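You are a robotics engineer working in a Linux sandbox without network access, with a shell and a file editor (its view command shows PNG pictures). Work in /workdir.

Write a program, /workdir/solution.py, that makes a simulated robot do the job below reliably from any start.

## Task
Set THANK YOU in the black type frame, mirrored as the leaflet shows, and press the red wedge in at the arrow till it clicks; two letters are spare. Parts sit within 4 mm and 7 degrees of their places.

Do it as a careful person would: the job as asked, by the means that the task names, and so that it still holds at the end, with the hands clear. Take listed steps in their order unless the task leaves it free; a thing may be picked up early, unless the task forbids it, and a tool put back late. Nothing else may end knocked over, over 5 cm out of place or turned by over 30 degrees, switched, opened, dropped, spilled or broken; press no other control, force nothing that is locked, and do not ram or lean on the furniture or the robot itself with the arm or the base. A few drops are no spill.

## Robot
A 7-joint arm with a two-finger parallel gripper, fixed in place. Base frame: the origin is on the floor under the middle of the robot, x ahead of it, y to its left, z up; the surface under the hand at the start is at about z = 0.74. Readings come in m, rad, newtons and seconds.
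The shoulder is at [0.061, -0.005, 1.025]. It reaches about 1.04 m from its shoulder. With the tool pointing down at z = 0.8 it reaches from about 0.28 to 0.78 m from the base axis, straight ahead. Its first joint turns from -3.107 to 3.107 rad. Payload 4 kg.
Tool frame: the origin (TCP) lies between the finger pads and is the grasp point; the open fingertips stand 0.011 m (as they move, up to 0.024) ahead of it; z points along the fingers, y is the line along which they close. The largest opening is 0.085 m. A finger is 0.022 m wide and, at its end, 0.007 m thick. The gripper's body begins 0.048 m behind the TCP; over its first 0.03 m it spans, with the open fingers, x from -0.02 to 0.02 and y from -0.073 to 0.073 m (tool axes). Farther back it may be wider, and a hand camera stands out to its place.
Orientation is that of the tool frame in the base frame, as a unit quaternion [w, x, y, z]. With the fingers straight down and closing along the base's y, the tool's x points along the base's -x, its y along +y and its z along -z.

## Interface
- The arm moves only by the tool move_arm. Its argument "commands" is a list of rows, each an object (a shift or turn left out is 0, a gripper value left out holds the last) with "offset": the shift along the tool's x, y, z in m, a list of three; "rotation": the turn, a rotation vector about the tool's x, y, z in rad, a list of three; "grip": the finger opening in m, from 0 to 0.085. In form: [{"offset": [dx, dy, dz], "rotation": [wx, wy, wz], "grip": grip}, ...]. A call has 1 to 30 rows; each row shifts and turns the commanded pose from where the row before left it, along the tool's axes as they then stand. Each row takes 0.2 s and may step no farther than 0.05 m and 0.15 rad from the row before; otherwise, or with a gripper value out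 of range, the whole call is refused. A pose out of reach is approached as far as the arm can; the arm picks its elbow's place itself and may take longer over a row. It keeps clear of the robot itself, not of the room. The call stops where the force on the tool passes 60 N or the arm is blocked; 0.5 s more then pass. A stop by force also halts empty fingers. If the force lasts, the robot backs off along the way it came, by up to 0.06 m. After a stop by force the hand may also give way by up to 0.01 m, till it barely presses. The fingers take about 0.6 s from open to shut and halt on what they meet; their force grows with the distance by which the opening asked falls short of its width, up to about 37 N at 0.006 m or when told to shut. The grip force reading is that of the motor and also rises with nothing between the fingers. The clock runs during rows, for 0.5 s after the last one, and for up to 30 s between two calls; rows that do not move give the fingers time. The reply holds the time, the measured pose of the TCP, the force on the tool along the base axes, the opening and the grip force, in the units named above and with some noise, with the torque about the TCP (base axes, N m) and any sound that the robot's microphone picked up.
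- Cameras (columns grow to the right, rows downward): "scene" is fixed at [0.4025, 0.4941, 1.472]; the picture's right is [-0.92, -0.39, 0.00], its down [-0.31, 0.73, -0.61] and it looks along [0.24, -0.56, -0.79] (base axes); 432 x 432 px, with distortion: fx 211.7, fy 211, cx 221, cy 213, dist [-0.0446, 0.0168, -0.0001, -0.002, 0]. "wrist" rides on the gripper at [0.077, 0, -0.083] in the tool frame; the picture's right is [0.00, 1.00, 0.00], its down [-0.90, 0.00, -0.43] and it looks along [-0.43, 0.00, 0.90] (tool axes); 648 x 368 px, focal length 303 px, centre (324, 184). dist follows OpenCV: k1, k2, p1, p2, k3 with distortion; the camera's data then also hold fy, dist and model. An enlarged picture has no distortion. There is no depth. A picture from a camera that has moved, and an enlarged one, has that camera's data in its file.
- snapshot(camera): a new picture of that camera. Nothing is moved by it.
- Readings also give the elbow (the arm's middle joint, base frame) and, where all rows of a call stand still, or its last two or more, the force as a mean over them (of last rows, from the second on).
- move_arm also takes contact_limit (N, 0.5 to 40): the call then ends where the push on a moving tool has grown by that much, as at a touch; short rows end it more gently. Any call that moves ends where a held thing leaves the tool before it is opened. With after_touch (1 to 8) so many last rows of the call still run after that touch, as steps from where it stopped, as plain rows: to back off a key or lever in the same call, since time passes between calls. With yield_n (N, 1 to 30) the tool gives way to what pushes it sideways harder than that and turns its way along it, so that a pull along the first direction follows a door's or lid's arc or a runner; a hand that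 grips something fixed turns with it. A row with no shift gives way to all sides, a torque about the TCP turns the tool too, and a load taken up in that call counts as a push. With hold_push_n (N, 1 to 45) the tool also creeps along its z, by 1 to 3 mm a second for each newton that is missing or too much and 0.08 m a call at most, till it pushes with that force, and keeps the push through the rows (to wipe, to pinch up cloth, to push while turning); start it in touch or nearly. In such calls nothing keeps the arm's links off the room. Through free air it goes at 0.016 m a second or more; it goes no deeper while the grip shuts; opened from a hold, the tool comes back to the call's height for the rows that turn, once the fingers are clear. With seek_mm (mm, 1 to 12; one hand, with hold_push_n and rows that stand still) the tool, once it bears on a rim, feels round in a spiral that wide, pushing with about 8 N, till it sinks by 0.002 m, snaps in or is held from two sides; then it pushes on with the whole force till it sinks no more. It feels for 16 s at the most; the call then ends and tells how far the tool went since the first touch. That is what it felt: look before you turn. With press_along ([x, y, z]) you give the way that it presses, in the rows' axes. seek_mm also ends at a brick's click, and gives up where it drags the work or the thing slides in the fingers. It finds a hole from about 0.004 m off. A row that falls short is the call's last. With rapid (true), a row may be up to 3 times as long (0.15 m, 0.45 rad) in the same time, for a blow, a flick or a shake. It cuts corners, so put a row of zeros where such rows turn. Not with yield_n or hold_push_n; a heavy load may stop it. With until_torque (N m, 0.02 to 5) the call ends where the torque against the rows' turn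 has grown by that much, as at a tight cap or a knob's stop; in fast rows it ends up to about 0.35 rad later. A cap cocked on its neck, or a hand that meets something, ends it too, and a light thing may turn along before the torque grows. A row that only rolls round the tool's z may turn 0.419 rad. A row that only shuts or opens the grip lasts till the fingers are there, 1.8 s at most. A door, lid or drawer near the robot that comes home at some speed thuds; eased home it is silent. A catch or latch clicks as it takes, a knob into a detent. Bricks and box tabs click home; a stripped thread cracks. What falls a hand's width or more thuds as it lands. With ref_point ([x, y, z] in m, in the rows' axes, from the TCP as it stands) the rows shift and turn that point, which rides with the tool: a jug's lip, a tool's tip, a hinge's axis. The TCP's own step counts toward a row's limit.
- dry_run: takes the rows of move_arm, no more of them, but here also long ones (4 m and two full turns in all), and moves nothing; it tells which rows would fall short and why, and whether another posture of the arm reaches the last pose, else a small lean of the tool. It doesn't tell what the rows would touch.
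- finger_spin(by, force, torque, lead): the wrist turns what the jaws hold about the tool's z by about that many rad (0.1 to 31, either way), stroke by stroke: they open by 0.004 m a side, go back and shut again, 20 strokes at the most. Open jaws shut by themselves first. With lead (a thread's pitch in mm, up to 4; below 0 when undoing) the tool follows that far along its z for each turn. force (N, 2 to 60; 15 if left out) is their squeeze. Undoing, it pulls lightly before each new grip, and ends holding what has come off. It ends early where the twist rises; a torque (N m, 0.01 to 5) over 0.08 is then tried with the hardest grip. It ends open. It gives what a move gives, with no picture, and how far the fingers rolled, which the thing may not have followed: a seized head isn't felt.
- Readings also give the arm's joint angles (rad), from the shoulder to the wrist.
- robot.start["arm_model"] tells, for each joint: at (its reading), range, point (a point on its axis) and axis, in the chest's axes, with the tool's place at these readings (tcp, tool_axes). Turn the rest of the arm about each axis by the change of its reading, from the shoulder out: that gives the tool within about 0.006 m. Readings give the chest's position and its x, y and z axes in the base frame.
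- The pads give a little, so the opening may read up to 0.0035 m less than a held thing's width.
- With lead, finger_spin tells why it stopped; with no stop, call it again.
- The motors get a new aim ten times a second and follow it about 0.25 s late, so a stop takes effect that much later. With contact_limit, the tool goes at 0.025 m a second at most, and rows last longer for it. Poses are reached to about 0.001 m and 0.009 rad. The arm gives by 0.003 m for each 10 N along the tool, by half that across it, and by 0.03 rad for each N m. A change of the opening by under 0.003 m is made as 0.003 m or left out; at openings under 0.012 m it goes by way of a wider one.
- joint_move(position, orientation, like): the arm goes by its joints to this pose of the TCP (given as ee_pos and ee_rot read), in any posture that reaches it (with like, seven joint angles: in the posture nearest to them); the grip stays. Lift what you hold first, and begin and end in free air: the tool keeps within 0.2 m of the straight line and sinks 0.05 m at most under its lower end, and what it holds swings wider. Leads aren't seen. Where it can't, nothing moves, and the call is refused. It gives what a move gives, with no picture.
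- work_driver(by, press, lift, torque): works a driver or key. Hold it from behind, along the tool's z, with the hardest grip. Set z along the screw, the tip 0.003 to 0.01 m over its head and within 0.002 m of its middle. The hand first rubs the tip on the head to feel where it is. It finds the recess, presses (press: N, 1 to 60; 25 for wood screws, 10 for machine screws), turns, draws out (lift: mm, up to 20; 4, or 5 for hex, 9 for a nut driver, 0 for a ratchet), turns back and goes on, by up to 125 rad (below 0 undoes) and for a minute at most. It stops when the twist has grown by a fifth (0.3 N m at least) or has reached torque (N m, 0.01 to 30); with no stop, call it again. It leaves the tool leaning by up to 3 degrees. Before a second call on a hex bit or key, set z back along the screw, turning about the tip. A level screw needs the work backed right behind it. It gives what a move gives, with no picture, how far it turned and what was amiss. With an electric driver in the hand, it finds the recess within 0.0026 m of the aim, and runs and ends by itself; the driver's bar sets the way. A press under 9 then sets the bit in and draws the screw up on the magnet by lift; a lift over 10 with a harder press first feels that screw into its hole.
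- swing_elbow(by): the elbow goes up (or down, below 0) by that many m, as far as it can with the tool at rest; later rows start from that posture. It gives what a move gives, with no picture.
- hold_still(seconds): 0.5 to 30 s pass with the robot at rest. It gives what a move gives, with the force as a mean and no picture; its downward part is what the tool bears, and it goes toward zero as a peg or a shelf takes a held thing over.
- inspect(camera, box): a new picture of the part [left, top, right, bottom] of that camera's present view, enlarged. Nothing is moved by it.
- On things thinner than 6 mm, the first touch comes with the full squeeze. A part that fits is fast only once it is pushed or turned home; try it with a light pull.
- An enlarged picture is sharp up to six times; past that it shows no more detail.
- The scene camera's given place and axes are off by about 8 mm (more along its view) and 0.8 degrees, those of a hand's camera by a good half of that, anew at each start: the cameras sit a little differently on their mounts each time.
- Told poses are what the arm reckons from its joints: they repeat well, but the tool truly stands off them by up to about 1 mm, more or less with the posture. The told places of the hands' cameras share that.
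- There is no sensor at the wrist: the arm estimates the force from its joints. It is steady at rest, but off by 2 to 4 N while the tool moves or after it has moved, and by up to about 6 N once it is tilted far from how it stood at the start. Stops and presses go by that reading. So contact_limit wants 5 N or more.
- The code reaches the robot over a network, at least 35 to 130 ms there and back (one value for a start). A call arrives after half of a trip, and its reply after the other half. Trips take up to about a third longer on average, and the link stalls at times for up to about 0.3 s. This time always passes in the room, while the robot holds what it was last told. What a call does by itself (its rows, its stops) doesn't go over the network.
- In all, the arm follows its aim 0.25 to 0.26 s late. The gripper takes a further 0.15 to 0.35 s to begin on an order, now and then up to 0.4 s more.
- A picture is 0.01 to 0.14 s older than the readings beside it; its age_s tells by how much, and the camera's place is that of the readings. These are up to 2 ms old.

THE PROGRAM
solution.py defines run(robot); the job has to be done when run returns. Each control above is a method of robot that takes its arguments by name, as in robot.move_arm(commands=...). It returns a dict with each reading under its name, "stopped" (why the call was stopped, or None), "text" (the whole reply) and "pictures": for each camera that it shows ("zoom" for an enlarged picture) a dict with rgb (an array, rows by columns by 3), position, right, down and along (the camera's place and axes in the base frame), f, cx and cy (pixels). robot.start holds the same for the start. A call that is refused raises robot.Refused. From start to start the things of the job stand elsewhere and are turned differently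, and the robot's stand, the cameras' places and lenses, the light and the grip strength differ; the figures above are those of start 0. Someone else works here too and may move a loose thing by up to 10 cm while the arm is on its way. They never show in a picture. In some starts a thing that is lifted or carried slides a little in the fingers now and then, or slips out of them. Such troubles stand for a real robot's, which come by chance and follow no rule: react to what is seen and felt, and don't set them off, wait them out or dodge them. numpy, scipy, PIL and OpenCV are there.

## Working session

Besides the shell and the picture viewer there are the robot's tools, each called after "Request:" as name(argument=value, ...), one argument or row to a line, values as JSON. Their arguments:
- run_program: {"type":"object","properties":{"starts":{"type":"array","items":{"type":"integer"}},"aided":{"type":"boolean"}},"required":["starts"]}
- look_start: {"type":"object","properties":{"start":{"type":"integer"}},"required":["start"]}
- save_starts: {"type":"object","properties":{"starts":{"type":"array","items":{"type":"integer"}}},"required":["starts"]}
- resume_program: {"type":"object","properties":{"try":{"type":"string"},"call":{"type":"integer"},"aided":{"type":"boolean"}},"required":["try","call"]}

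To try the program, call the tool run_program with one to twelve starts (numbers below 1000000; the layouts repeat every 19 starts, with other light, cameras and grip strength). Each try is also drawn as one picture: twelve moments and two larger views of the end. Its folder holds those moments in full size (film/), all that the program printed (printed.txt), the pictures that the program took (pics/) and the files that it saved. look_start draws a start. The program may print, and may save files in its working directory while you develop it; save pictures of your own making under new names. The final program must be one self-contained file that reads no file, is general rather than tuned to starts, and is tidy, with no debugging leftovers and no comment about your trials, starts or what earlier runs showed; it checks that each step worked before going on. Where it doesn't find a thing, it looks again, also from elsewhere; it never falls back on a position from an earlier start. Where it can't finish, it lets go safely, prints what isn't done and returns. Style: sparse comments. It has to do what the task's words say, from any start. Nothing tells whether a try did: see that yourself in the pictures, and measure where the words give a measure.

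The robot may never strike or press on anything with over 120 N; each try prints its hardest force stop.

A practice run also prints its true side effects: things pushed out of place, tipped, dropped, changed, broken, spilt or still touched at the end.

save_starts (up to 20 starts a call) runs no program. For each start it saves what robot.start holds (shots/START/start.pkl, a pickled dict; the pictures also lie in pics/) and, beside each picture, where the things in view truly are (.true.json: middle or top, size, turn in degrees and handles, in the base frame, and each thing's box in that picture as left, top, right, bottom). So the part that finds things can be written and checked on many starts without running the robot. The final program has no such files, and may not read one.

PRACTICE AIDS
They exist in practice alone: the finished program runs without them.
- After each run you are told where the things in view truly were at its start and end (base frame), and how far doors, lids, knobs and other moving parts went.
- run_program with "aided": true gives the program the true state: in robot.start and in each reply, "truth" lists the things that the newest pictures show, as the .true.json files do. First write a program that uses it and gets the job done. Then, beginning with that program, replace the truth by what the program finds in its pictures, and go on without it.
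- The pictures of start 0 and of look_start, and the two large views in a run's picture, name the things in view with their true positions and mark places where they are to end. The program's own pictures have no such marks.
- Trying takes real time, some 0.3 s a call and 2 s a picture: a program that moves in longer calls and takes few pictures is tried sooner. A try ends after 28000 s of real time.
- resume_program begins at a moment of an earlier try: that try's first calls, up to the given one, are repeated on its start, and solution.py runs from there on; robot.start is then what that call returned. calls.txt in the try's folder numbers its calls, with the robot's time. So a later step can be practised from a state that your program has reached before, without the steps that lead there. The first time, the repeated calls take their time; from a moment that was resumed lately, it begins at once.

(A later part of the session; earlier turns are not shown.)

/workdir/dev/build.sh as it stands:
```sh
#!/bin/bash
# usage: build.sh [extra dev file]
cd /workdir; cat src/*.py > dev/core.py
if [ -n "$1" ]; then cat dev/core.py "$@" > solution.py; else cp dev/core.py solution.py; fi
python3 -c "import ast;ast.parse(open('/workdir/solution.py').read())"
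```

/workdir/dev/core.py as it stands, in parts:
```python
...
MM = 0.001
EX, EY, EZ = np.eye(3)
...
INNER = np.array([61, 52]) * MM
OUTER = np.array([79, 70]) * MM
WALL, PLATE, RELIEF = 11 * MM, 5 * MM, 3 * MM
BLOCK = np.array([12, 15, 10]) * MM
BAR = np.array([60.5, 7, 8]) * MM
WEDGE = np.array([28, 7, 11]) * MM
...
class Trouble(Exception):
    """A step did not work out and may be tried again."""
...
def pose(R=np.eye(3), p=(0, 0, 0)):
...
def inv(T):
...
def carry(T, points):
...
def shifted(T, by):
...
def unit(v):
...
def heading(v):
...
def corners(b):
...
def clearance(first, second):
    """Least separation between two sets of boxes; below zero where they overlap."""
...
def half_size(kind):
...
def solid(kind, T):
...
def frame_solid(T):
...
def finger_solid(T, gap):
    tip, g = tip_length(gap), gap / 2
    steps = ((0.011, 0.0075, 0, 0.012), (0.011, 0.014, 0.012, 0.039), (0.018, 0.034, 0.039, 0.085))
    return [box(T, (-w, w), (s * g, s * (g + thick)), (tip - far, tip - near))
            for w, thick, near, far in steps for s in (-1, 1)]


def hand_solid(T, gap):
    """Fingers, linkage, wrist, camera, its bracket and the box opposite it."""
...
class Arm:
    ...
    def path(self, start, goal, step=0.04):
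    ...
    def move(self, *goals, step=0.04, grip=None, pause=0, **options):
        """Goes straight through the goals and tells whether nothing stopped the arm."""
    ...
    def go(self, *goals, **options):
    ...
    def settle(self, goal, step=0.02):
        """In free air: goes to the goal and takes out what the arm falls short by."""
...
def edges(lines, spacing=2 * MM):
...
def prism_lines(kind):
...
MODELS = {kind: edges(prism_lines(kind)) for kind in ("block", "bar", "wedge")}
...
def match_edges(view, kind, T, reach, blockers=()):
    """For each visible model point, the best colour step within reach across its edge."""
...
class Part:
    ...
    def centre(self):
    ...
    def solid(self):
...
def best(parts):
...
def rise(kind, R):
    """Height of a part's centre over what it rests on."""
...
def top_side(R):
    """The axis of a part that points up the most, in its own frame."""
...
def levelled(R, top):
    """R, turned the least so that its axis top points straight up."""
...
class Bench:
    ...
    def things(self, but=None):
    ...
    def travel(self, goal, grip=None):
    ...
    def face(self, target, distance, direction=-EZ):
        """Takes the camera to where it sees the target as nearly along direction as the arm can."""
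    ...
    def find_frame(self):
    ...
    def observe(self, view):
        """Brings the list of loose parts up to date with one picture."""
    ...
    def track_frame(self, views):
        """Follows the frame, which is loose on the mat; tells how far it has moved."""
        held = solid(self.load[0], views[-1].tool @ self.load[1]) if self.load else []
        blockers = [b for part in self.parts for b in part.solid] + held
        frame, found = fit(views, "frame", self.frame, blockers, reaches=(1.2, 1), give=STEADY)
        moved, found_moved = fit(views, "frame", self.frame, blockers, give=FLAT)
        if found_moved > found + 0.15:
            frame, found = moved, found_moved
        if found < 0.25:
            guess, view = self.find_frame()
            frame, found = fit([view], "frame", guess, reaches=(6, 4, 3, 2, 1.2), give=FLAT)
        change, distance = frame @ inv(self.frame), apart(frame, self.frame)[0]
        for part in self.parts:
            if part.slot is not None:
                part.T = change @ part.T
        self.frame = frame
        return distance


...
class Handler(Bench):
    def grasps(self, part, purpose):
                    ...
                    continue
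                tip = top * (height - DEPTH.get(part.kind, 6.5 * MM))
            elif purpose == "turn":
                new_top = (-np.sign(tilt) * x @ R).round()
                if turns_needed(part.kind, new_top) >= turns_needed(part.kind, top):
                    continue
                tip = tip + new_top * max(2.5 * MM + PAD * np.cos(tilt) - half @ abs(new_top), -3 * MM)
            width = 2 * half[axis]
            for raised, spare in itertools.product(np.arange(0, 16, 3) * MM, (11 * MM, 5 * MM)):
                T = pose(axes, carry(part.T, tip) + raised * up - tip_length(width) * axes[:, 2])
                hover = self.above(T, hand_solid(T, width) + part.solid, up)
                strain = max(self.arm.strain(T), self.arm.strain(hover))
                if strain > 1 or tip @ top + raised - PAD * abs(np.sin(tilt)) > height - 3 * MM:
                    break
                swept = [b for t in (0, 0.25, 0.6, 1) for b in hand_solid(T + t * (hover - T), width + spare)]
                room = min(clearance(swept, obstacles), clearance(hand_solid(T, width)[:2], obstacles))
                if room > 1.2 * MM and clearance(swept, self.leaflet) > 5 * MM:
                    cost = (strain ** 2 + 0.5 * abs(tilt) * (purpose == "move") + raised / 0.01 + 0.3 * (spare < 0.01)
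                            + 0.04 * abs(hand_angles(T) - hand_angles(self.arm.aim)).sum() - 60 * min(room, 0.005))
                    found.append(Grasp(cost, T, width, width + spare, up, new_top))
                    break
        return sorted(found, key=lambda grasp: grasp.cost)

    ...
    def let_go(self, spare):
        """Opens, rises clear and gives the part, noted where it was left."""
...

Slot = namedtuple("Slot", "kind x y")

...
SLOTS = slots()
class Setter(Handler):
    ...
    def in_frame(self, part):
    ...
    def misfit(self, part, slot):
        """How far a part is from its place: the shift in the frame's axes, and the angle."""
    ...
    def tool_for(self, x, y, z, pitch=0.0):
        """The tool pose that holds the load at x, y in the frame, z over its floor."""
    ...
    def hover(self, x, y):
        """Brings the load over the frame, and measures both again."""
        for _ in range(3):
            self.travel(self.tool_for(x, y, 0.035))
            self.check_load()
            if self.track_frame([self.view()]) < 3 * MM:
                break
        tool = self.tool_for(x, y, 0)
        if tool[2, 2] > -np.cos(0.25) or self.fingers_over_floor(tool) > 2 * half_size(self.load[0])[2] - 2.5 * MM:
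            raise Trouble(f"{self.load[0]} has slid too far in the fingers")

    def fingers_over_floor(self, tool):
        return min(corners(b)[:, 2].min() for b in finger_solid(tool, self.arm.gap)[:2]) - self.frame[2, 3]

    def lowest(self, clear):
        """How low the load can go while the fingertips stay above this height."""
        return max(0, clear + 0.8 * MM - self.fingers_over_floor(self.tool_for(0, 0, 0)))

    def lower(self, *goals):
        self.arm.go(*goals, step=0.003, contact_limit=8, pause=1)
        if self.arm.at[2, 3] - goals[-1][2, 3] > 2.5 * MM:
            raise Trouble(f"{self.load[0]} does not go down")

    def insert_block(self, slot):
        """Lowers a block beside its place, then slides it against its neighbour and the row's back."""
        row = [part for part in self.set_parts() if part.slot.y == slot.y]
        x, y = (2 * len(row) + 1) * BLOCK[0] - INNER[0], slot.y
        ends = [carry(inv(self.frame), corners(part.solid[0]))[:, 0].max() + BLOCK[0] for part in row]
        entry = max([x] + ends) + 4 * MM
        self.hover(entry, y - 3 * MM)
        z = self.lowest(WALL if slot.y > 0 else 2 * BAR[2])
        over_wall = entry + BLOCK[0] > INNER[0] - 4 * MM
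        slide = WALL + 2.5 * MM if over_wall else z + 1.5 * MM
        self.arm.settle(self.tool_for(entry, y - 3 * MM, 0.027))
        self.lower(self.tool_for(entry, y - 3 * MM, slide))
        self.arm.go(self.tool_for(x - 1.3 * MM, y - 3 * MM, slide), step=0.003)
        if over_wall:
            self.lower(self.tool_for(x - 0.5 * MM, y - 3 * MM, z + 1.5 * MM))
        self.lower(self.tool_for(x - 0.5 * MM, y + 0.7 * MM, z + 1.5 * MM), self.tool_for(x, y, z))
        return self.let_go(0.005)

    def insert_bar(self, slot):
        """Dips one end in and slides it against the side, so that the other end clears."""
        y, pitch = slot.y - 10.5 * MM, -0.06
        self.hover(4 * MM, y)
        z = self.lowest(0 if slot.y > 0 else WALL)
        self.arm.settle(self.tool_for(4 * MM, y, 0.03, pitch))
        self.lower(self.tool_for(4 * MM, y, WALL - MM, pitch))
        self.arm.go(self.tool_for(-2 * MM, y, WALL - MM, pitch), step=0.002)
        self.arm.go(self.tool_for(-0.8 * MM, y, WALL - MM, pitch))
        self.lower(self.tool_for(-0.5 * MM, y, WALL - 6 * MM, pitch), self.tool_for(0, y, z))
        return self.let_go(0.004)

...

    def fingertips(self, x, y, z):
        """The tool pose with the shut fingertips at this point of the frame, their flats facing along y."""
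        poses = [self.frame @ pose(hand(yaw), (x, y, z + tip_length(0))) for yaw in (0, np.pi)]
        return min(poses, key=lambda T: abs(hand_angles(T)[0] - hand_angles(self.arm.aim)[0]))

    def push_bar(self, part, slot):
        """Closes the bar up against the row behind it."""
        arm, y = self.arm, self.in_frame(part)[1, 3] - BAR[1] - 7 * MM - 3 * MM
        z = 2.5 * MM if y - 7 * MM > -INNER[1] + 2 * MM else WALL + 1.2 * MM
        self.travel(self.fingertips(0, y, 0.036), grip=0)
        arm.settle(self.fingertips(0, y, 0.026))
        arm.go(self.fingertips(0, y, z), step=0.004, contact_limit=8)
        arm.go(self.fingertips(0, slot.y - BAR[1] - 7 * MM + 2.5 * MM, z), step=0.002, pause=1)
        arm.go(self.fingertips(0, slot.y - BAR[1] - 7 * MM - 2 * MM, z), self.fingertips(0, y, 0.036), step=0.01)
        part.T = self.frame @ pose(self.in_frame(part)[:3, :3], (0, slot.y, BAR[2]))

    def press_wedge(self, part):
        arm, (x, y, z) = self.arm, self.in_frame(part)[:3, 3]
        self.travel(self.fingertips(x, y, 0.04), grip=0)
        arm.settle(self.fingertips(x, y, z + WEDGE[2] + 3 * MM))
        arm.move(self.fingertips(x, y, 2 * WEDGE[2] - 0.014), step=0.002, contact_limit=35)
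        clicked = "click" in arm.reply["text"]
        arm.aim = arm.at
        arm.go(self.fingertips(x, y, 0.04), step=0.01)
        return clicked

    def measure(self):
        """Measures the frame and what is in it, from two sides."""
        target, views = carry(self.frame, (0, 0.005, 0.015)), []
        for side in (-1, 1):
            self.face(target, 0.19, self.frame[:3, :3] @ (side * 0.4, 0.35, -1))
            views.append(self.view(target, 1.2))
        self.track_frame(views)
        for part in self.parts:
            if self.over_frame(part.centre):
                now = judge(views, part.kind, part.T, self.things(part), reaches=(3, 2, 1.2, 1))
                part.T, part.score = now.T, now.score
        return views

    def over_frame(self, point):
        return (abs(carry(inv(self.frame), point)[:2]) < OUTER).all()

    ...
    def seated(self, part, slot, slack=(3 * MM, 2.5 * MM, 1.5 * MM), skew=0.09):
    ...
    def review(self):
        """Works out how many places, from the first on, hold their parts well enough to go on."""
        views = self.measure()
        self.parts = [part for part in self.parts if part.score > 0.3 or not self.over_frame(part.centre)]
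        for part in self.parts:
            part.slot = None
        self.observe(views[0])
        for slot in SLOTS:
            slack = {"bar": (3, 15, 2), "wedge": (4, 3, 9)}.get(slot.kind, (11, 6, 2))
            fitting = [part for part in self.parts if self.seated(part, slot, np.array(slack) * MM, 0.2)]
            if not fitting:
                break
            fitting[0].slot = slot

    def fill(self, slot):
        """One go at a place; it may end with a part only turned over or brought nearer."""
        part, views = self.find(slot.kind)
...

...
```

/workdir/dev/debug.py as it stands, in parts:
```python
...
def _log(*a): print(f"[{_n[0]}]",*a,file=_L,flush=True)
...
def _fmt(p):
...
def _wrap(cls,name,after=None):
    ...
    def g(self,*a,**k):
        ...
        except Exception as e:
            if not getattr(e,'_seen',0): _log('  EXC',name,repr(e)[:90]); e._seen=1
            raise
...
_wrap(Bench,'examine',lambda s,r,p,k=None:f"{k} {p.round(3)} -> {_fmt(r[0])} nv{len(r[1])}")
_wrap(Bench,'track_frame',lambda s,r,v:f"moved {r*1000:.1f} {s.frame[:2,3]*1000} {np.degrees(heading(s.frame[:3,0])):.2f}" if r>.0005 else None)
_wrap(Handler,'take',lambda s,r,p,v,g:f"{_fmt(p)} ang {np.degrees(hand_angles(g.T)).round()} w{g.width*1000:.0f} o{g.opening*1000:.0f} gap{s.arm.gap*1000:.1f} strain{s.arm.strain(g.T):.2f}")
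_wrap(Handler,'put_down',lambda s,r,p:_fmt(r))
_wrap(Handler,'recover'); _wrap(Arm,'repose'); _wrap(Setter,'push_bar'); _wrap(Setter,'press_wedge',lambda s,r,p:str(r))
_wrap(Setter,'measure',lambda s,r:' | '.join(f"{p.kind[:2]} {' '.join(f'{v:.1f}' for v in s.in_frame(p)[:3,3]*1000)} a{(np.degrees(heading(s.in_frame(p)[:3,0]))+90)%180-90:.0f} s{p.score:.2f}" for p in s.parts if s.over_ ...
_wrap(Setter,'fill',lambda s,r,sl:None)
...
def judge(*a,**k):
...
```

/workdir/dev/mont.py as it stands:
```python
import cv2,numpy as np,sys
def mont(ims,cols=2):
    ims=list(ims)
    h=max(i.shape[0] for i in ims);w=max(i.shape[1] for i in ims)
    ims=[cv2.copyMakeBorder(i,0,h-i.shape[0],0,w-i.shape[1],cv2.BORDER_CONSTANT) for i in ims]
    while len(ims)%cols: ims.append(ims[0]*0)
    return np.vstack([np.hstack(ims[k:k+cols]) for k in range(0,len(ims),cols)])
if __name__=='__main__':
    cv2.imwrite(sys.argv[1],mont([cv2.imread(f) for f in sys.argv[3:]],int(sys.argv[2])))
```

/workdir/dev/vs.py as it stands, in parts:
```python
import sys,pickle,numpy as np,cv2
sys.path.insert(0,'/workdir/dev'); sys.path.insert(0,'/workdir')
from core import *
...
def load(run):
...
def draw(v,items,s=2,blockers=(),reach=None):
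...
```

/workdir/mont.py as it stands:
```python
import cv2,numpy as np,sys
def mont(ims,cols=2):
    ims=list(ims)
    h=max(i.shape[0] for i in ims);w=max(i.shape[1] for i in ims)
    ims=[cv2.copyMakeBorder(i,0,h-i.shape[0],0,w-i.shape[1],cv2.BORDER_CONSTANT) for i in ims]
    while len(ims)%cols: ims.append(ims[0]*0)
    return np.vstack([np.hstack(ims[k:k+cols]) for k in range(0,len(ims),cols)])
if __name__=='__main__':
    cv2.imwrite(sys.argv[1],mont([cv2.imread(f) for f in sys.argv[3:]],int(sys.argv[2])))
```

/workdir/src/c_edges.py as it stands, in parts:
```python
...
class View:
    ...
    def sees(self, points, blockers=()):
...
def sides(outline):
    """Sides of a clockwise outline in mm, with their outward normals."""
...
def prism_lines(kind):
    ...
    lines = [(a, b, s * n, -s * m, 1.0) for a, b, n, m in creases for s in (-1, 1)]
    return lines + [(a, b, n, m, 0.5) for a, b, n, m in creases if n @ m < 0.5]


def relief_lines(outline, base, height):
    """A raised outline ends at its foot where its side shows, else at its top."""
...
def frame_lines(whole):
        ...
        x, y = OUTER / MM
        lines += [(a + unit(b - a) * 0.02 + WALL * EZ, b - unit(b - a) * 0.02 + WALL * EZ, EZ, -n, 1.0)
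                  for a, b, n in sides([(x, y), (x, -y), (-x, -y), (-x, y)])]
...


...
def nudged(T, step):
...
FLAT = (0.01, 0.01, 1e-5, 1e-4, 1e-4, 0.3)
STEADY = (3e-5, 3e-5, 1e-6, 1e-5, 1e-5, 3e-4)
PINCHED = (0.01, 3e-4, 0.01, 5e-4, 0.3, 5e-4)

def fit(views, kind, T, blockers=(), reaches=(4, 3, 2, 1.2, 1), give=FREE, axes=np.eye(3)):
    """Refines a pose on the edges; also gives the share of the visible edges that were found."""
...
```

```bash
cd /workdir; cat > dev/ed.py <<'E'
def sub(f,a,b):
    f='/workdir/'+f; s=open(f).read(); assert s.count(a)==1,(f,a,s.count(a)); open(f,'w').write(s.replace(a,b))
def between(f,a,b,new):
    f='/workdir/'+f; s=open(f).read(); i=s.index(a); j=s.index(b,i) if b else len(s); open(f,'w').write(s[:i]+new+s[j:])
A,B,C,D,E,F,G=['src/'+n+'.py' for n in 'a_geometry b_arm c_edges d_recognise e_bench f_handling g_job'.split()]
E
python3 - <<'X'
import sys; sys.path.insert(0,'/workdir/dev')
from ed import *
sub(A,"OUTER = np.array([79, 70]) * MM","OUTER = np.array([76.8, 67.9]) * MM\nARROW = [(0, -53), (9, -66.3), (-9, -66.3)]")
between(C,"        lines += [(a + unit(b - a) * 0.02","    return lines\n\n\nMODELS","""        lines += [(a + unit(b - a) * 0.015 + WALL * EZ, b - unit(b - a) * 0.015 + WALL * EZ, EZ, -n - EZ / 4, 1.0)
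                  for a, b, n in sides([(x, y), (x, -y), (-x, -y), (-x, y)])]
        lines += relief_lines(ARROW, WALL, 0)
""")
X
dev/build.sh dev/debug.py; python3 - <<'E'
import sys; sys.path.insert(0,'/workdir/dev')
from vs import *
rs=np.random.default_rng(0)
for run in ('010_start1','010_start3'):
  V=load(run); out=[]
  for n,v in V.items():
    if v.frame is None or n<35: continue
    if not v.sees(carry(v.frame,[[0,-.06,.01],[.06,0,.01],[-.06,0,.01],[0,.06,.01]])).sum()>=3: continue
    bl=[b for p in v.parts for b in p.solid]+(solid(v.load[0],v.tool@v.load[1]) if v.load else [])
    R=[fit([v],'frame',nudged(v.frame,np.r_[rs.normal(size=2)*.002,0,0,0,rs.normal()*.02]),bl,reaches=(6,4,3,2,1.2,1),give=FLAT) for k in range(4)]
    P=np.array([T[:2,3]*1000 for T,f in R])
    out.append(f"{n}{'L' if v.load else ''}:{np.median(P,0)[0]:.1f},{np.median(P,0)[1]:.1f}~{np.ptp(P,axis=0).max():.1f} f{min(f for T,f in R):.2f}")
  print(' | '.join(out[:70]))
E
```

```text
43L:615.5,65.0~0.0 f0.94 | 54:615.6,65.4~0.0 f0.94 | 57:615.3,65.8~0.0 f0.95 | 99:615.6,65.1~0.0 f0.95 | 103:615.3,65.7~0.0 f0.96 | 117L:615.5,65.4~0.0 f0.93 | 125:615.6,65.5~0.0 f0.94 | 128:615.4,65.6~0.0 f0.94 | 149:615.5,65.4~0.0 f0.92 | 151:615.2,65.4~0.0 f0.94 | 176:615.7,65.5~0.0 f0.87 | 179:615.3,66.0~0.0 f0.88 | 195L:615.7,65.3~0.0 f0.93 | 196L:615.8,65.3~0.0 f0.92 | 212:615.8,65.5~0.0 f0.86 | 215:615.2,65.7~0.0 f0.88 | 217:615.6,65.5~0.0 f0.96 | 219:615.9,65.6~0.0 f0.94 | 235L:615.7,65.5~0.0 f0.91 | 236L:615.7,65.5~0.0 f0.91 | 245:615.8,65.7~0.0 f0.88 | 248:615.3,65.8~0.0 f0.93 | 258:615.5,65.6~0.0 f0.83 | 260:615.3,65.8~0.0 f0.86 | 262:615.7,65.5~0.0 f0.96 | 271:619.9,65.9~9.9 f0.61 | 273:619.5,66.2~9.8 f0.68 | 287L:619.8,65.5~0.0 f0.90 | 295:620.0,65.8~0.0 f0.85 | 298:619.5,66.1~0.0 f0.85 | 311L:619.7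,66.1~0.0 f0.84 | 321:619.8,66.0~0.0 f0.88 | 323:619.5,66.1~0.0 f0.89 | 338L:620.0,65.7~0.0 f0.85 | 347:619.6,65.5~0.0 f0.91 | 351:619.6,66.2~0.0 f0.87 | 364L:619.7,65.9~0.0 f0.90 | 372:619.7,66.0~0.0 f0.82 | 374:619.5,66.2~0.0 f0.92 | 387:620.0,65.9~8.8 f0.57 | 389:619.1,65.8~0.0 f0.91 | 406L:620.0,65.7~0.0 f0.89 | 418:619.6,65.7~0.0 f0.88 | 422:619.7,65.9~0.0 f0.94 | 439L:619.8,65.7~0.0 f0.87 | 440L:619.8,65.7~0.0 f0.88 | 452:619.4,65.7~0.0 f0.80 | 456:619.9,66.3~0.0 f0.82 | 463:619.7,66.1~0.0 f0.74 | 465:619.5,66.3~1.9 f0.52 | 471:619.7,66.0~0.0 f0.73 | 473:619.6,66.2~0.0 f0.90 | 475:619.8,65.9~0.0 f0.97 | 482:619.7,65.9~10.4 f0.37 | 484:619.5,66.1~0.0 f0.88 | 486:619.6,66.0~0.0 f0.89 | 488:619.9,66.2~0.0 f0.87 | 490:619.9,66.3~0.0 f0.93 | 494:619.7,65.8~10.0 f0.49 | 496:619.7,66.1~0.0 f0.91 | 499:619.9,66.4~0.0 f0.97 | 501:619.8,65.7~0.0 f0.89 | 503:619.5,66.1~0.0 f0.69 | 506:619.7,66.1~0.0 f0.93 | 510:619.6,66.0~0.0 f0.78 | 512:619.5,66.2~0.0 f0.88 | 514:619.9,66.1~0.0 f0.97 | 523:619.7,65.6~0.0 f0.72 | 525:619.4,66.4~0.0 f0.91 | 534:619.8,65.8~0.0 f0.74
49:615.4,-185.0~0.0 f0.95 | 51:615.1,-185.0~0.0 f0.93 | 68:614.8,-185.0~0.0 f0.94 | 71:615.3,-184.8~0.0 f0.93 | 73:615.3,-184.8~0.0 f0.93 | 86L:614.7,-184.6~0.0 f0.93 | 96:614.9,-185.0~0.0 f0.93 | 99:615.1,-184.7~0.0 f0.95 | 131L:615.4,-185.2~0.0 f0.82 | 141:615.3,-185.0~0.0 f0.93 | 143:615.4,-185.0~0.0 f0.92 | 164:615.2,-184.9~0.0 f0.93 | 166:615.5,-185.1~0.0 f0.91 | 177L:615.6,-185.0~0.0 f0.87 | 186:614.9,-185.0~0.0 f0.94 | 188:615.4,-185.1~0.0 f0.93 | 205L:614.7,-184.7~0.0 f0.90 | 206L:614.6,-184.7~0.0 f0.89 | 223:614.9,-184.6~0.0 f0.90 | 226:615.1,-184.6~0.0 f0.96 | 228:615.5,-185.1~0.0 f0.94 | 245:615.2,-184.8~0.0 f0.84 | 247:615.4,-185.0~0.0 f0.91 | 250:615.5,-185.2~0.0 f0.94 | 257:614.9,-184.6~0.0 f0.91 | 265L:614.8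,-184.6~0.0 f0.87 | 266L:614.9,-184.7~0.0 f0.90 | 280:615.1,-184.7~0.0 f0.91 | 283:615.2,-184.7~0.0 f0.93 | 285:615.4,-185.2~0.0 f0.94 | 302:615.1,-184.7~0.0 f0.90 | 304:615.2,-184.9~0.0 f0.94 | 321L:615.0,-184.8~0.0 f0.92 | 322L:615.0,-184.8~0.0 f0.92 | 338:615.2,-184.8~0.0 f0.92 | 340:615.4,-185.0~0.0 f0.91 | 342:614.6,-185.1~0.0 f0.96 | 358L:615.6,-185.3~0.0 f0.89 | 359L:615.6,-185.4~0.0 f0.87 | 369:615.4,-185.0~0.0 f0.92 | 371:615.5,-185.0~0.0 f0.92 | 381:615.2,-184.8~0.0 f0.90 | 383:615.4,-185.0~0.0 f0.89 | 385:614.9,-185.0~0.0 f0.98 | 387:615.2,-185.3~0.0 f0.89 | 389:615.6,-185.1~0.0 f0.94 | 391:615.1,-185.2~0.0 f0.75 | 395:615.2,-184.9~0.0 f0.92 | 397:615.3,-185.0~0.0 f0.88 | 399:614.8,-185.1~0.0 f0.96 | 407:620.3,-185.6~10.3 f0.66 | 409:620.6,-185.5~10.5 f0.66 | 419:620.4,-185.4~0.0 f0.92 | 421:620.6,-185.6~0.0 f0.92 | 423:620.0,-185.6~0.0 f0.93 | 425:620.3,-185.8~0.0 f0.92 | 427:620.6,-185.4~0.0 f0.94 | 429:620.1,-185.4~0.0 f0.78 | 433:620.4,-185.5~0.0 f0.87 | 435:620.6,-185.5~0.0 f0.89 | 437:619.9,-185.8~0.0 f0.97 | 439:620.6,-185.8~0.0 f0.92 | 442:620.4,-185.4~0.0 f0.90 | 445:620.1,-185.6~0.0 f0.84 | 455:622.0,-185.1~9.5 f0.66 | 458:622.0,-185.4~11.5 f0.61 | 471L:621.6,-185.5~0.0 f0.91 | 479:622.0,-185.3~0.0 f0.93 | 481:622.1,-185.6~0.0 f0.94 | 495L:621.8,-185.5~0.0 f0.90
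```

```bash
cd /workdir; python3 - <<'X'
import sys; sys.path.insert(0,'/workdir/dev')
from ed import *
sub(C,"STEADY = (3e-5, 3e-5, 1e-6, 1e-5, 1e-5, 3e-4)\n","")
between(E,'        frame, found = fit(views, "frame", self.frame, blockers, reaches=(1.2, 1)','        change, distance','''        frame, found = fit(views, "frame", self.frame, blockers, give=FLAT)
        if found < 0.8:
            starts = [shifted(self.frame, (x, y, 0)) for x, y in itertools.product((-0.006, 0, 0.006), repeat=2)]
            frame, found = max((fit(views, "frame", T, blockers, give=FLAT) for T in starts), key=lambda f: f[1])
        if found < 0.5:
            guess, view = self.find_frame()
            frame, found = fit([view], "frame", guess, reaches=(6, 4, 3, 2, 1.2), give=FLAT)
''')
X
dev/build.sh dev/debug.py; python3 - <<'E'
import sys; sys.path.insert(0,'/workdir/dev')
from vs import *
V=load('010_start1')
T=[p for p in V[188].parts if p.kind=='bar' and p.centre[1]>.3][0].T
ims=[draw(V[n],[('bar',T)],1) for n in (183,186)]
ims.append(draw(V[195],[('bar',V[195].tool@V[195].load[1])],2)[:368,324:972])
ims.append(draw(V[439],[('bar',V[439].tool@V[439].load[1])],2)[:368,324:972])
F,_=fit([V[471],V[473]],'frame',V[471].frame,give=FLAT,reaches=(6,4,3,2,1))
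bl=[b for p in V[473].parts if p.kind!='bar' for b in p.solid]+frame_solid(F)
for n in (471,473): ims.append(draw(V[n],[('bar',F@pose(p=(0,y,.008))) for y in(.015,-.029)],2,bl)[180:548,324:972])
cv2.imwrite('v/a.png',mont(ims,2))
E
```

```text
(no output)
```

View /workdir/v/a.png

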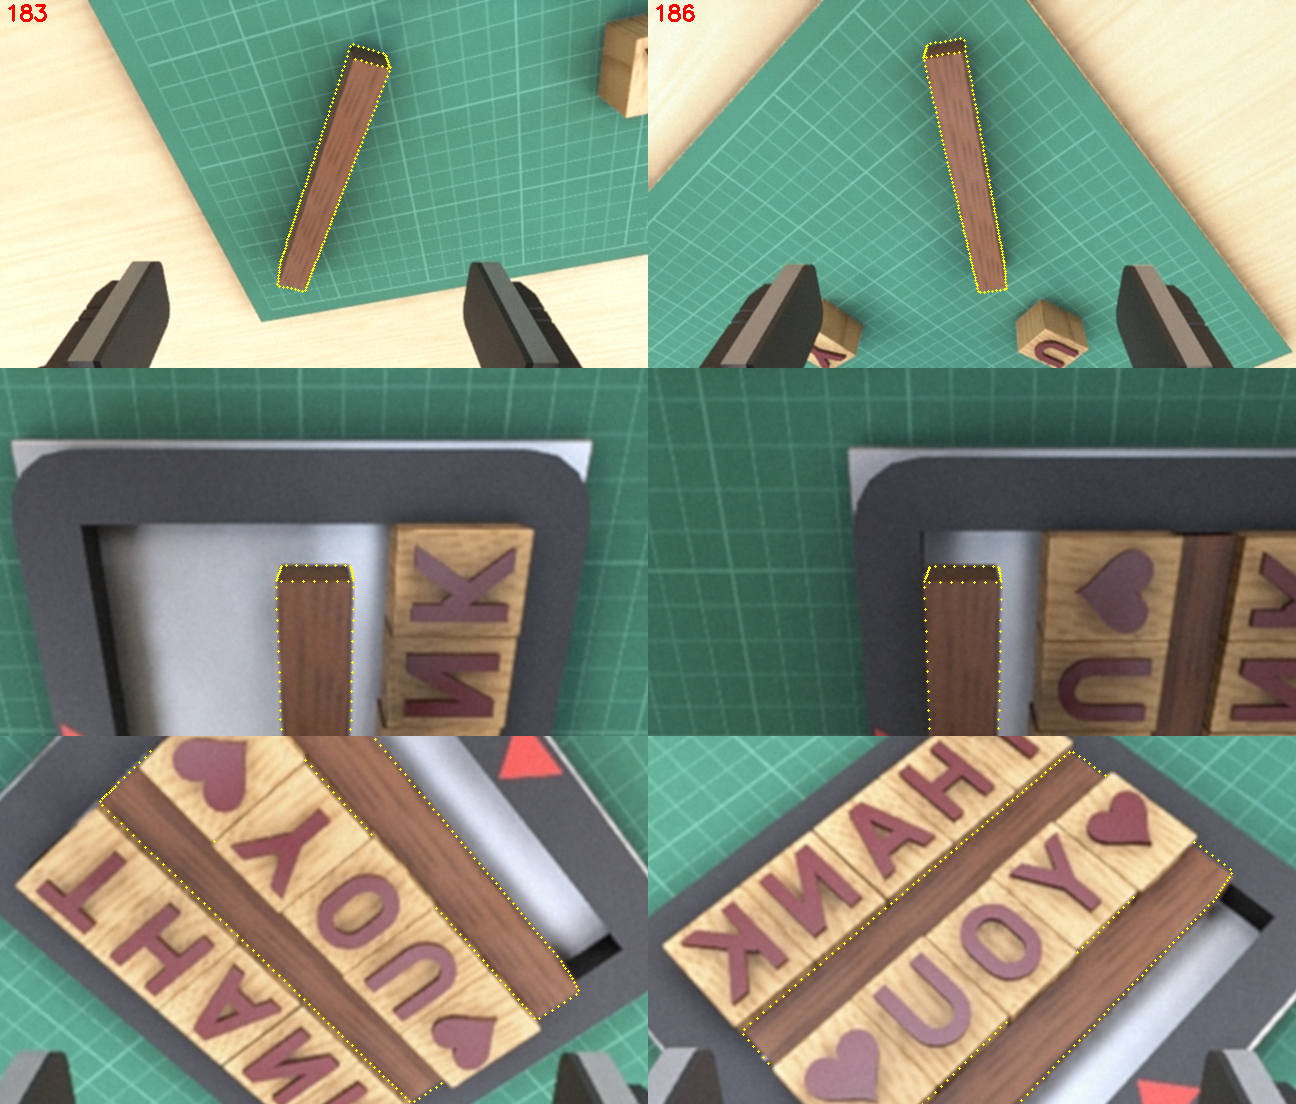

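```bash
cd /workdir; python3 - <<'E'
import sys; sys.path.insert(0,'/workdir/dev')
from vs import *
import core
V=load('010_start1')
sets=[((181,183,186,188),188,lambda p:p.centre[1]>.3),((221,224,226,228),228,lambda p:p.centre[1]<-.1),((424,427,430,432),432,lambda p:p.centre[1]>.15)]
for L in (59.5,59.75,60,60.25,60.5):
 for y,z in ((7,8),(6.8,7.8),(7,7.5)):
  core.BAR[:]=np.array([L,y,z])*MM; core.MODELS['bar']=edges(prism_lines('bar')); o=[]
  for ns,k,f in sets:
    T=[p for p in V[k].parts if p.kind=='bar' and f(p)][0].T
    T2,fo=fit([V[n] for n in ns],'bar',T,reaches=(2,1.2,1,1))
    vs=[V[n] for n in ns]; ms=[match_edges(v,'bar',T2,1*MM) for v in vs]
    q=carry(inv(T2),np.concatenate([m.point for m in ms])); mi=np.concatenate([m.miss for m in ms]); st=np.concatenate([m.strength for m in ms])
    e=(abs(q[:,0])>L*MM-1e-5)&(st>.6)
    o.append(f"{fo:.3f} z{T2[2,3]*1000:.1f} e{np.sqrt(np.mean(np.minimum(mi[e]**2,25e-8)))*1000:.2f}")
  print(L,y,z,o)
E
grep -n "EXC\|!!\|CHANGED\|examine \(None\|block\)" runs/010_start3/log.txt | cut -c1-190 | head -70
```

```text
59.5 7 8 ['0.906 z758.6 e0.29', '0.743 z757.6 e0.30', '0.869 z758.5 e0.28']
59.5 6.8 7.8 ['0.829 z759.2 e0.24', '0.789 z759.3 e0.25', '0.777 z759.0 e0.27']
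59.5 7 7.5 ['0.899 z759.1 e0.30', '0.747 z758.1 e0.30', '0.855 z759.0 e0.30']
59.75 7 8 ['0.926 z758.4 e0.24', '0.751 z757.4 e0.26', '0.891 z758.4 e0.23']
59.75 6.8 7.8 ['0.826 z759.0 e0.26', '0.779 z759.2 e0.29', '0.794 z758.8 e0.25']
59.75 7 7.5 ['0.913 z758.9 e0.28', '0.749 z757.9 e0.27', '0.876 z758.9 e0.26']
60 7 8 ['0.947 z758.3 e0.15', '0.760 z757.2 e0.21', '0.896 z758.4 e0.21']
60 6.8 7.8 ['0.838 z758.8 e0.20', '0.774 z759.1 e0.25', '0.808 z758.7 e0.19']
60 7 7.5 ['0.937 z758.8 e0.18', '0.755 z757.7 e0.25', '0.892 z758.8 e0.21']
60.25 7 8 ['0.931 z758.2 e0.19', '0.750 z757.2 e0.23', '0.885 z758.2 e0.26']
60.25 6.8 7.8 ['0.840 z758.8 e0.19', '0.782 z759.0 e0.19', '0.791 z758.6 e0.25']
60.25 7 7.5 ['0.942 z758.6 e0.15', '0.755 z757.5 e0.22', '0.883 z758.7 e0.25']
60.5 7 8 ['0.899 z758.0 e0.29', '0.723 z757.4 e0.31', '0.872 z758.0 e0.27']
60.5 6.8 7.8 ['0.814 z759.1 e0.28', '0.780 z759.2 e0.24', '0.774 z758.4 e0.27']
60.5 7 7.5 ['0.908 z758.5 e0.27', '0.733 z757.6 e0.29', '0.867 z758.5 e0.29']
6:[39]   load CHANGED [-0.7   0.66 -0.02] [-0.   0.6  0. ]
13:[63]   !! move_arm stopped in row 7: the held thing left the tool; th [] [0.6296, -0.0304, 0.8264] [-2.2, -0.8, 0.4]
14:[63]   EXC fill Trouble('stopped in row 7: the held thing left the tool; the commanded pose is now the mea
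19:[85]   load CHANGED [-0.94  0.68 -0.1 ] [-0.   0.8  0. ]
27:[112]   load CHANGED [-1.02  0.66  0.65] [-0.   0.5  0. ]
38:[155]   load CHANGED [-0.58  0.68 -0.43] [-0.   0.4  0. ]
45:[176]   load CHANGED [-0.79  0.63  0.66] [ 0.   0.2 -0. ]
53:[205]   load CHANGED [-1.67  0.41  1.37] [-0.  -1.1  0.1]
58:[213]   EXC fill Trouble('bar does not go down')
59:[218]   !! move_arm stopped in row 9: the force on the tool changed by [] [0.54, -0.0368, 0.7833] [-0.4, -0.7, 1.6]
65:[241]   !! move_arm stopped in row 6: the held thing left the tool; th [] [0.6186, -0.1868, 0.8241] [0.1, 0.1, -0.3]
66:[241]   EXC fill Trouble('stopped in row 6: the held thing left the tool; the commanded pose is now the mea
71:[265]   load CHANGED [-3.93  0.45  1.03] [ 0.  -0.2  0.1]
75:[271]   EXC fill Trouble('bar does not go down')
79:[298]   !! move_arm stopped in row 3: the held thing left the tool; th [] [0.5387, -0.0378, 0.8252] [-0.8, -2.2, -0.6]
80:[298]   EXC take Trouble('stopped in row 3: the held thing left the tool; the commanded pose is now the mea
85:[321]   load CHANGED [-1.59  0.48  1.62] [ 0.  -0.6  0. ]
89:[327]   EXC fill Trouble('bar does not go down')
90:[332]   !! move_arm stopped in row 9: the force on the tool changed by [] [0.5396, -0.0337, 0.7859] [0.7, 1.1, 0.5]
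95:[358]   load CHANGED [-0.76  0.4   1.55] [-0.  -0.6 -0. ]
101:[376]   !! move_arm stopped in row 6: the force on the tool changed by [] [0.6049, -0.1849, 0.7884] [-0.5, -0.5, 0.9]
103:[376]   EXC push_bar Trouble("stopped in row 6: the force on the tool changed by as much as was asked; the comm
107:[391]   EXC fill Trouble('bar cannot be taken where it lies')
115:[414]   !! move_arm stopped in row 6: the force on the tool changed by [] [0.6191, -0.1847, 0.7889] [-0.5, -1.1, 1.2]
117:[414]   EXC push_bar Trouble("stopped in row 6: the force on the tool changed by as much as was asked; the comm
131:[470]   load CHANGED [-0.99  0.55 -0.09] [ 0.   0.8 -0. ]
139:[494]   load CHANGED [-0.63  0.69 -0.17] [-0.   0.6  0. ]
146:[519]   !! move_arm stopped in row 12: the held thing left the tool; t [] [0.5191, -0.4219, 0.8211] [0.9, -1.9, 0.4]
147:[519]   EXC put_down Trouble('stopped in row 12: the held thing left the tool; the commanded pose is now the me
152:[541]   load CHANGED [-1.55  0.61  0.07] [ 0.   0.7 -0. ]
165:[595]   load CHANGED [0.74 0.57 0.35] [-0.   0.6  0. ]
169:[610]   load CHANGED [-0.71  0.64 -0.25] [ 0.   0.4 -0. ]
178:[640]   load CHANGED [-1.32  0.51  1.37] [-0.  -0.4  0.1]
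182:[646]   !! move_arm stopped in row 5: the force on the tool changed by [] [0.5854, -0.1844, 0.7942] [-1.1, -1.1, -0.1]
184:[646]   EXC fill Trouble("stopped in row 5: the force on the tool changed by as much as was asked; the comm
185:[650]   !! move_arm stopped in row 9: the force on the tool changed by [] [0.5652, -0.0646, 0.7839] [-0.1, -0.8, 0.9]
191:[677]   load CHANGED [-0.94  0.37  0.96] [-0.   0.1  0. ]
196:[685]   EXC fill Trouble('bar does not go down')
197:[689]   !! move_arm stopped in row 9: the force on the tool changed by [] [0.5651, -0.0647, 0.7842] [-0.9, 0.4, 0.9]
202:[715]   load CHANGED [-0.8   0.45  0.78] [0.  0.1 0. ]
207:[723]   EXC fill Trouble('bar does not go down')
216:[765]   load CHANGED [-1.47  0.49  1.1 ] [-0.  -0.2  0.1]
220:[773]   !! move_arm stopped in row 4: the force on the tool changed by [] [0.5862, -0.1834, 0.7964] [0.6, -0.7, 1.2]
222:[773]   EXC fill Trouble("stopped in row 4: the force on the tool changed by as much as was asked; the comm
223:[777]   !! move_arm stopped in row 9: the force on the tool changed by [] [0.5655, -0.0637, 0.7838] [-0.5, -1.1, 0.9]
```

```bash
cd /workdir; sed -n '52,58p;71,75p;85,89p;95,100p;178,184p;191,196p;202,215p;216,222p' runs/010_start3/log.txt | cut -c1-170
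```

```text
[203] take bar@[ 436.52 -425.8   753.2 ] top[ 0  0 -1] yaw110 tilt14 s0.62 ang [-70.   6.  13.] w14 o25 gap14.1 strain0.00 (0.2s)
[205]   load CHANGED [-1.67  0.41  1.37] [-0.  -1.1  0.1]
[206] track_frame moved 1.5 [ 614.5  -184.02] -89.70 (0.0s)
[210]      tip [ 6.08  5.31 21.24] err [0.1  0.37 0.15] F [ 0.3 -0.5  0.1]
[211]      tip [-0.32  5.24 21.14] err [-0.3   0.31  0.05] F [ 1.1  -0.81 -0.7 ]
[213]      tip [ 1.46  5.84 14.36] err [-0.64  0.69  3.4 ] F [-0.21 -2.1   5.6 ]
[213]   EXC fill Trouble('bar does not go down')
[265]   load CHANGED [-3.93  0.45  1.03] [ 0.  -0.2  0.1]
[268]      tip [ 7.38  5.02 20.51] err [-0.4   0.13 -0.65] F [ 1.1 -0.2 -1.1]
[269]      tip [ 0.88  5.43 20.71] err [-0.9   0.54 -0.45] F [ 1.6 -0.4 -0.7]
[271]      tip [ 2.56  5.73 14.56] err [-1.34  0.64  3.63] F [-1.8 -1.9  5.5]
[271]   EXC fill Trouble('bar does not go down')
[321]   load CHANGED [-1.59  0.48  1.62] [ 0.  -0.6  0. ]
[324]      tip [ 5.66  4.22 21.32] err [ 0.27 -0.75  0.33] F [ 1.1 -1.1  1.2]
[325]      tip [-0.44  5.33 21.72] err [0.18 0.35 0.73] F [ 0.2 -2.  -0.6]
[327]      tip [ 0.81  5.73 14.36] err [-0.67  0.65  3.46] F [-0.7 -2.2  5.5]
[327]   EXC fill Trouble('bar does not go down')
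[358]   load CHANGED [-0.76  0.4   1.55] [-0.  -0.6 -0. ]
[359] track_frame moved 0.8 [ 615.58 -185.38] -90.08 (0.0s)
[362]      tip [ 3.26  4.26 21.89] err [ 0.72  0.12 -0.15] F [ 1.1 -1.2 -0. ]
[363]      tip [-1.47  4.25 22.29] err [1.92 0.12 0.25] F [ 3.9  -0.69  0.4 ]
[365]      tip [-0.99  5.33 14.36] err [0.21 0.92 2.25] F [ 0.3 -2.3  4.1]
[371] measure K -49.5 36.1 10.3 a0 s0.68 | N -25.2 36.8 10.2 a-0 s0.72 | A 0.3 36.9 10.2 a0 s0.69 | H 24.8 36.8 10.3 a-0 s0.63 | T 48.3 36.5 10.7 a0 s0.68 | ba -0.2 5.8 7
[640]   load CHANGED [-1.32  0.51  1.37] [-0.  -0.4  0.1]
[641] track_frame moved 2.2 [ 624.49 -184.16] -89.78 (0.0s)
[643]      tip [  4.41 -38.94  20.32] err [-0.59  0.09 -0.68] F [ 1.6   0.09 -0.8 ]
[644]      tip [ -0.38 -39.08  20.62] err [ 0.51 -0.09 -0.38] F [ 2.9  -1.21 -1.2 ]
[646]   !! move_arm stopped in row 5: the force on the tool changed by [] [0.5854, -0.1844, 0.7942] [-1.1, -1.1, -0.1]
[646]      tip [  0.19 -39.13  14.76] err [-0.94 -0.1   2.88] F [ 1.1 -1.1 -0.1]
[646]   EXC fill Trouble("stopped in row 5: the force on the tool changed by as much as was asked; the comm
[677]   load CHANGED [-0.94  0.37  0.96] [-0.   0.1  0. ]
[678] track_frame moved 2.1 [ 624.53 -185.8 ] -89.71 (0.0s)
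[682]      tip [  3.49 -39.61  20.21] err [ 0.03  0.22 -0.48] F [ 1.6  -0.21  0.6 ]
[683]      tip [ -0.58 -39.53  20.31] err [ 1.93  0.34 -0.38] F [ 4.4  -0.22 -0.7 ]
[685]      tip [ -0.03 -39.63  14.97] err [0.3  0.23 3.16] F [ 2.99 -1.42  3.9 ]
[685]   EXC fill Trouble('bar does not go down')
[715]   load CHANGED [-0.8   0.45  0.78] [0.  0.1 0. ]
[716] track_frame moved 1.6 [ 623.96 -184.24] -89.78 (0.0s)
[720]      tip [  4.3  -38.77  20.11] err [-0.75  0.18 -0.09] F [ 0.2 -0.5 -1.2]
[721]      tip [ -0.36 -39.15  19.92] err [ 0.45 -0.21 -0.29] F [ 3.09 -2.51  0.3 ]
[723]      tip [  0.11 -38.79  14.67] err [-1.04  0.19  2.83] F [ 1.29 -3.61  6.3 ]
[723]   EXC fill Trouble('bar does not go down')
[730] recover  (0.2s)
[737] track_frame moved 1.5 [ 624.24 -185.74] -90.04 (0.4s)
[737] measure A 0.1 35.2 10.4 a1 s0.72 | H 24.1 35.3 10.4 a1 s0.62 | T 48.3 35.3 10.7 a0 s0.66 | ba -0.8 16.3 7.9 a-1 s0.77 | he -48.9 -8.0 10.5 a-1 s0.57 | U -24.7 -7.8 
[741] examine heart [ 0.61 -0.23  0.77] -> heart@[ 614.03 -234.14  764.98] top[0 0 1] yaw-90 tilt0 s0.86 nv1 (0.8s)
[743] recover  (0.0s)
[747] measure A 0.2 35.1 10.2 a1 s0.72 | H 24.2 35.3 10.2 a1 s0.64 | T 48.3 35.1 10.7 a0 s0.67 | ba -0.9 15.1 7.3 a-1 s0.78 | he -49.4 -9.1 9.9 a0 s0.72 | U -24.9 -9.0 10
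[755] examine bar [ 0.56 -0.07  0.76] -> bar@[566.22 -64.97 757.98] top[ 0  0 -1] yaw180 tilt0 s0.52 nv3 (5.3s)
[762] take bar@[566.4  -65.01 757.98] top[ 0  0 -1] yaw180 tilt0 s0.52 ang [-0.  0. -0.] w14 o25 gap14.1 strain0.00 (0.3s)
[765]   load CHANGED [-1.47  0.49  1.1 ] [-0.  -0.2  0.1]
[766] track_frame moved 2.0 [ 625.61 -184.28] -89.80 (0.0s)
[770]      tip [  5.3  -39.33  19.8 ] err [ 0.61 -0.32 -0.71] F [ 0.89 -1.8  -1.8 ]
[771]      tip [ -0.5  -39.47  20.31] err [ 0.71 -0.5  -0.21] F [ 3.1  -1.31 -1.8 ]
[773]   !! move_arm stopped in row 4: the force on the tool changed by [] [0.5862, -0.1834, 0.7964] [0.6, -0.7, 1.2]
[773]      tip [ -0.09 -39.31  16.97] err [-1.81 -0.4   5.08] F [0.7 0.6 1.2]
[773]   EXC fill Trouble("stopped in row 4: the force on the tool changed by as much as was asked; the comm
```

```bash
cd /workdir; python3 - <<'X'
import sys; sys.path.insert(0,'/workdir/dev')
from ed import *
sub(A,"BAR = np.array([60.5, 7, 8])","BAR = np.array([60, 7, 8])")
sub(A,"((0.011, 0.0075, 0, 0.012), (0.011, 0.014, 0.012, 0.039),","((0.011, 0.0075, 0, 0.0055), (0.011, 0.0135, 0.0055, 0.039),")
sub(F,"np.arange(0, 16, 3) * MM","np.arange(0, 16, 1.5) * MM")
sub(F,"clearance(hand_solid(T, width)[:2], obstacles))","clearance(hand_solid(T, width)[:4], obstacles))")
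between(G,"        tool = self.tool_for(x, y, 0)\n        if tool[2, 2]","    def lower(",'''        tool = self.tool_for(x, y, 0)
        tips = min(corners(b)[:, 2].min() for b in finger_solid(tool, self.arm.gap)[:2]) - self.frame[2, 3]
        if tool[2, 2] > -np.cos(0.25) or tips > 2 * half_size(self.load[0])[2] - 2.5 * MM:
            raise Trouble(f"{self.load[0]} has slid too far in the fingers")

    def lowest(self, x, y):
        """How low the load can go at this place with room for the fingers to open."""
        obstacles = self.things()
        for z in np.arange(0, 9, 0.5) * MM:
            tool = self.tool_for(x, y, z)
            fingers = finger_solid(tool, self.arm.gap) + finger_solid(tool, self.arm.gap + RELEASE)
            if clearance(fingers, obstacles) > 0.6 * MM:
                return z
        raise Trouble(f"no room for the fingers beside {self.load[0]}")

''')
sub(G,"        z = self.lowest(WALL if slot.y > 0 else 2 * BAR[2])\n        over","        z = self.lowest(x, y)\n        over")
sub(G,"self.tool_for(x, y, z))\n        return self.let_go(0.005)","self.tool_for(x, y, z))\n        self.let_go(RELEASE)")
between(G,"        y, pitch = slot.y - 10.5","    def fingertips",'''        y, pitch = max(slot.y - 0.02, BAR[1] + 3.5 * MM - INNER[1]), -0.07
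        self.hover(4 * MM, y)
        z = self.lowest(0, y)
        self.arm.settle(self.tool_for(4 * MM, y, 0.03, pitch))
        self.lower(self.tool_for(4 * MM, y, WALL - MM, pitch))
        self.arm.go(self.tool_for(-3 * MM, y, WALL - MM, pitch), step=0.002)
        self.lower(self.tool_for(-3 * MM, y, max(z, 5 * MM), pitch / 2), self.tool_for(-MM, y, z))
        self.let_go(RELEASE)

    def insert_wedge(self, slot):
        self.hover(slot.x, slot.y)
        self.arm.settle(self.tool_for(slot.x, slot.y, 0.02))
        self.arm.move(self.tool_for(slot.x, slot.y, self.lowest(slot.x, slot.y)), step=0.003, contact_limit=8)
        self.let_go(RELEASE)

''')
sub(G,'Slot = namedtuple("Slot", "kind x y")','RELEASE = 4.5 * MM      # how far the fingers open in the frame\nSlot = namedtuple("Slot", "kind x y")')
between(G,"        arm, y = self.arm, self.in_frame(part)[1, 3] - BAR[1]","    def press_wedge",'''        arm, finger, z = self.arm, 7 * MM, WALL + 1.3 * MM
        start = carry(inv(self.frame), corners(part.solid[0]))[:, 1].min() - finger - 3 * MM
        end = slot.y - BAR[1] - finger
        self.travel(self.fingertips(0, start, 0.04), grip=0)
        arm.settle(self.fingertips(0, start, 0.028))
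        arm.go(self.fingertips(0, start, z), step=0.004, contact_limit=8)
        arm.go(self.fingertips(0, end + 2.5 * MM, z), step=0.002, pause=1)
        arm.go(self.fingertips(0, end - 2 * MM, z), self.fingertips(0, end - 2 * MM, 0.04), step=0.01)

''')
between(G,"    def measure(self)","    def over_frame",'''    def remeasure(self, views, part):
        """A part in the frame, sought where it was and at its place, flat on the floor or not."""
        others, R = self.things(part), levelled(part.T, top_side(part.T))
        flat = pose(R, (*part.centre[:2], self.frame[2, 3] + rise(part.kind, R)))
        starts = [shifted(flat, self.frame[:3, 1] * d * MM) for d in (0, -2, 2)]
        if part.slot:
            starts.append(pose(R, carry(self.frame, (part.slot.x, part.slot.y, rise(part.kind, R)))))
        flat = best(judge(views, part.kind, T, others, reaches=(3, 2, 1.2, 1), give=FLAT) for T in starts)
        free = best(judge(views, part.kind, T, others, reaches=(3, 2, 1.2, 1)) for T in (part.T, flat.T))
        now = free if free.score > flat.score + 0.1 else flat
        part.T, part.score = now.T, now.score

    def measure(self, views):
        for part in self.parts[::-1]:
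            if self.over_frame(part.centre):
                self.remeasure(views, part)
        self.parts = [part for part in self.parts if part.score > 0.3 or not self.over_frame(part.centre)]
        for part in self.parts:
            part.slot = None
        for slot in SLOTS:
            slack = {"bar": (3, 24, 2), "wedge": (4, 3, 9)}.get(slot.kind, (11, 6, 2))
            fitting = [part for part in self.parts if self.seated(part, slot, np.array(slack) * MM, 0.2)]
            if not fitting:
                break
            fitting[0].slot = slot

''')
between(G,"        views = self.measure()\n","    def fill(",'''        target, views = carry(self.frame, (0, 0, 0.015)), []
        for side in (-1, 1):
            self.face(target, 0.19, self.frame[:3, :3] @ (side * 0.4, 0.35, -1))
            views.append(self.view(target, 1.2))
        self.track_frame(views)
        self.measure(views)
        known = list(self.parts)
        self.observe(views[0])
        if known != self.parts:
            self.measure(views)

''')
f='dev/debug.py'
sub(f,"_wrap(Setter,'measure',","_wrap(Setter,'review',")
sub(f,"""f"{p.kind[:2]} {' '.join(f'{v:.1f}' for v in s.in_frame(p)[:3,3]*1000)} a{(np.degrees(heading(s.in_frame(p)[:3,0]))+90)%180-90:.0f} s{p.score:.2f}" for p in s.parts if s.over_frame(p.centre)))""",
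"""_short(s,p) for p in s.parts if s.over_frame(p.centre)))
def _short(s,p):
    if p.slot:
        d,a=s.misfit(p,p.slot)
        if abs(d).max()<.0012 and a<.03 and p.score>.5: return p.kind[:2]
        return f"{p.kind[:2]} d({' '.join(f'{v:.1f}' for v in d*1000)}) a{np.degrees(a):.0f} s{p.score:.2f}"
    return 'STRAY '+_fmt(p)""")
sub(f,"_log('  EXC',name,repr(e)[:90])","_log('  EXC',name,repr(e)[:70],*(((self.arm.at-self.arm.aim)[:3,3]*1000,self.arm.reply['wrist_force']) if hasattr(self,'arm') else ()))")
sub(f,"""else None)
_wrap(Handler,'take'""","""else None)
_wrap(Handler,'take'""") 
sub(f,"if r>.0005 else None","if r>.001 else None")
X
dev/build.sh dev/debug.py
```

```text
(no output)
```

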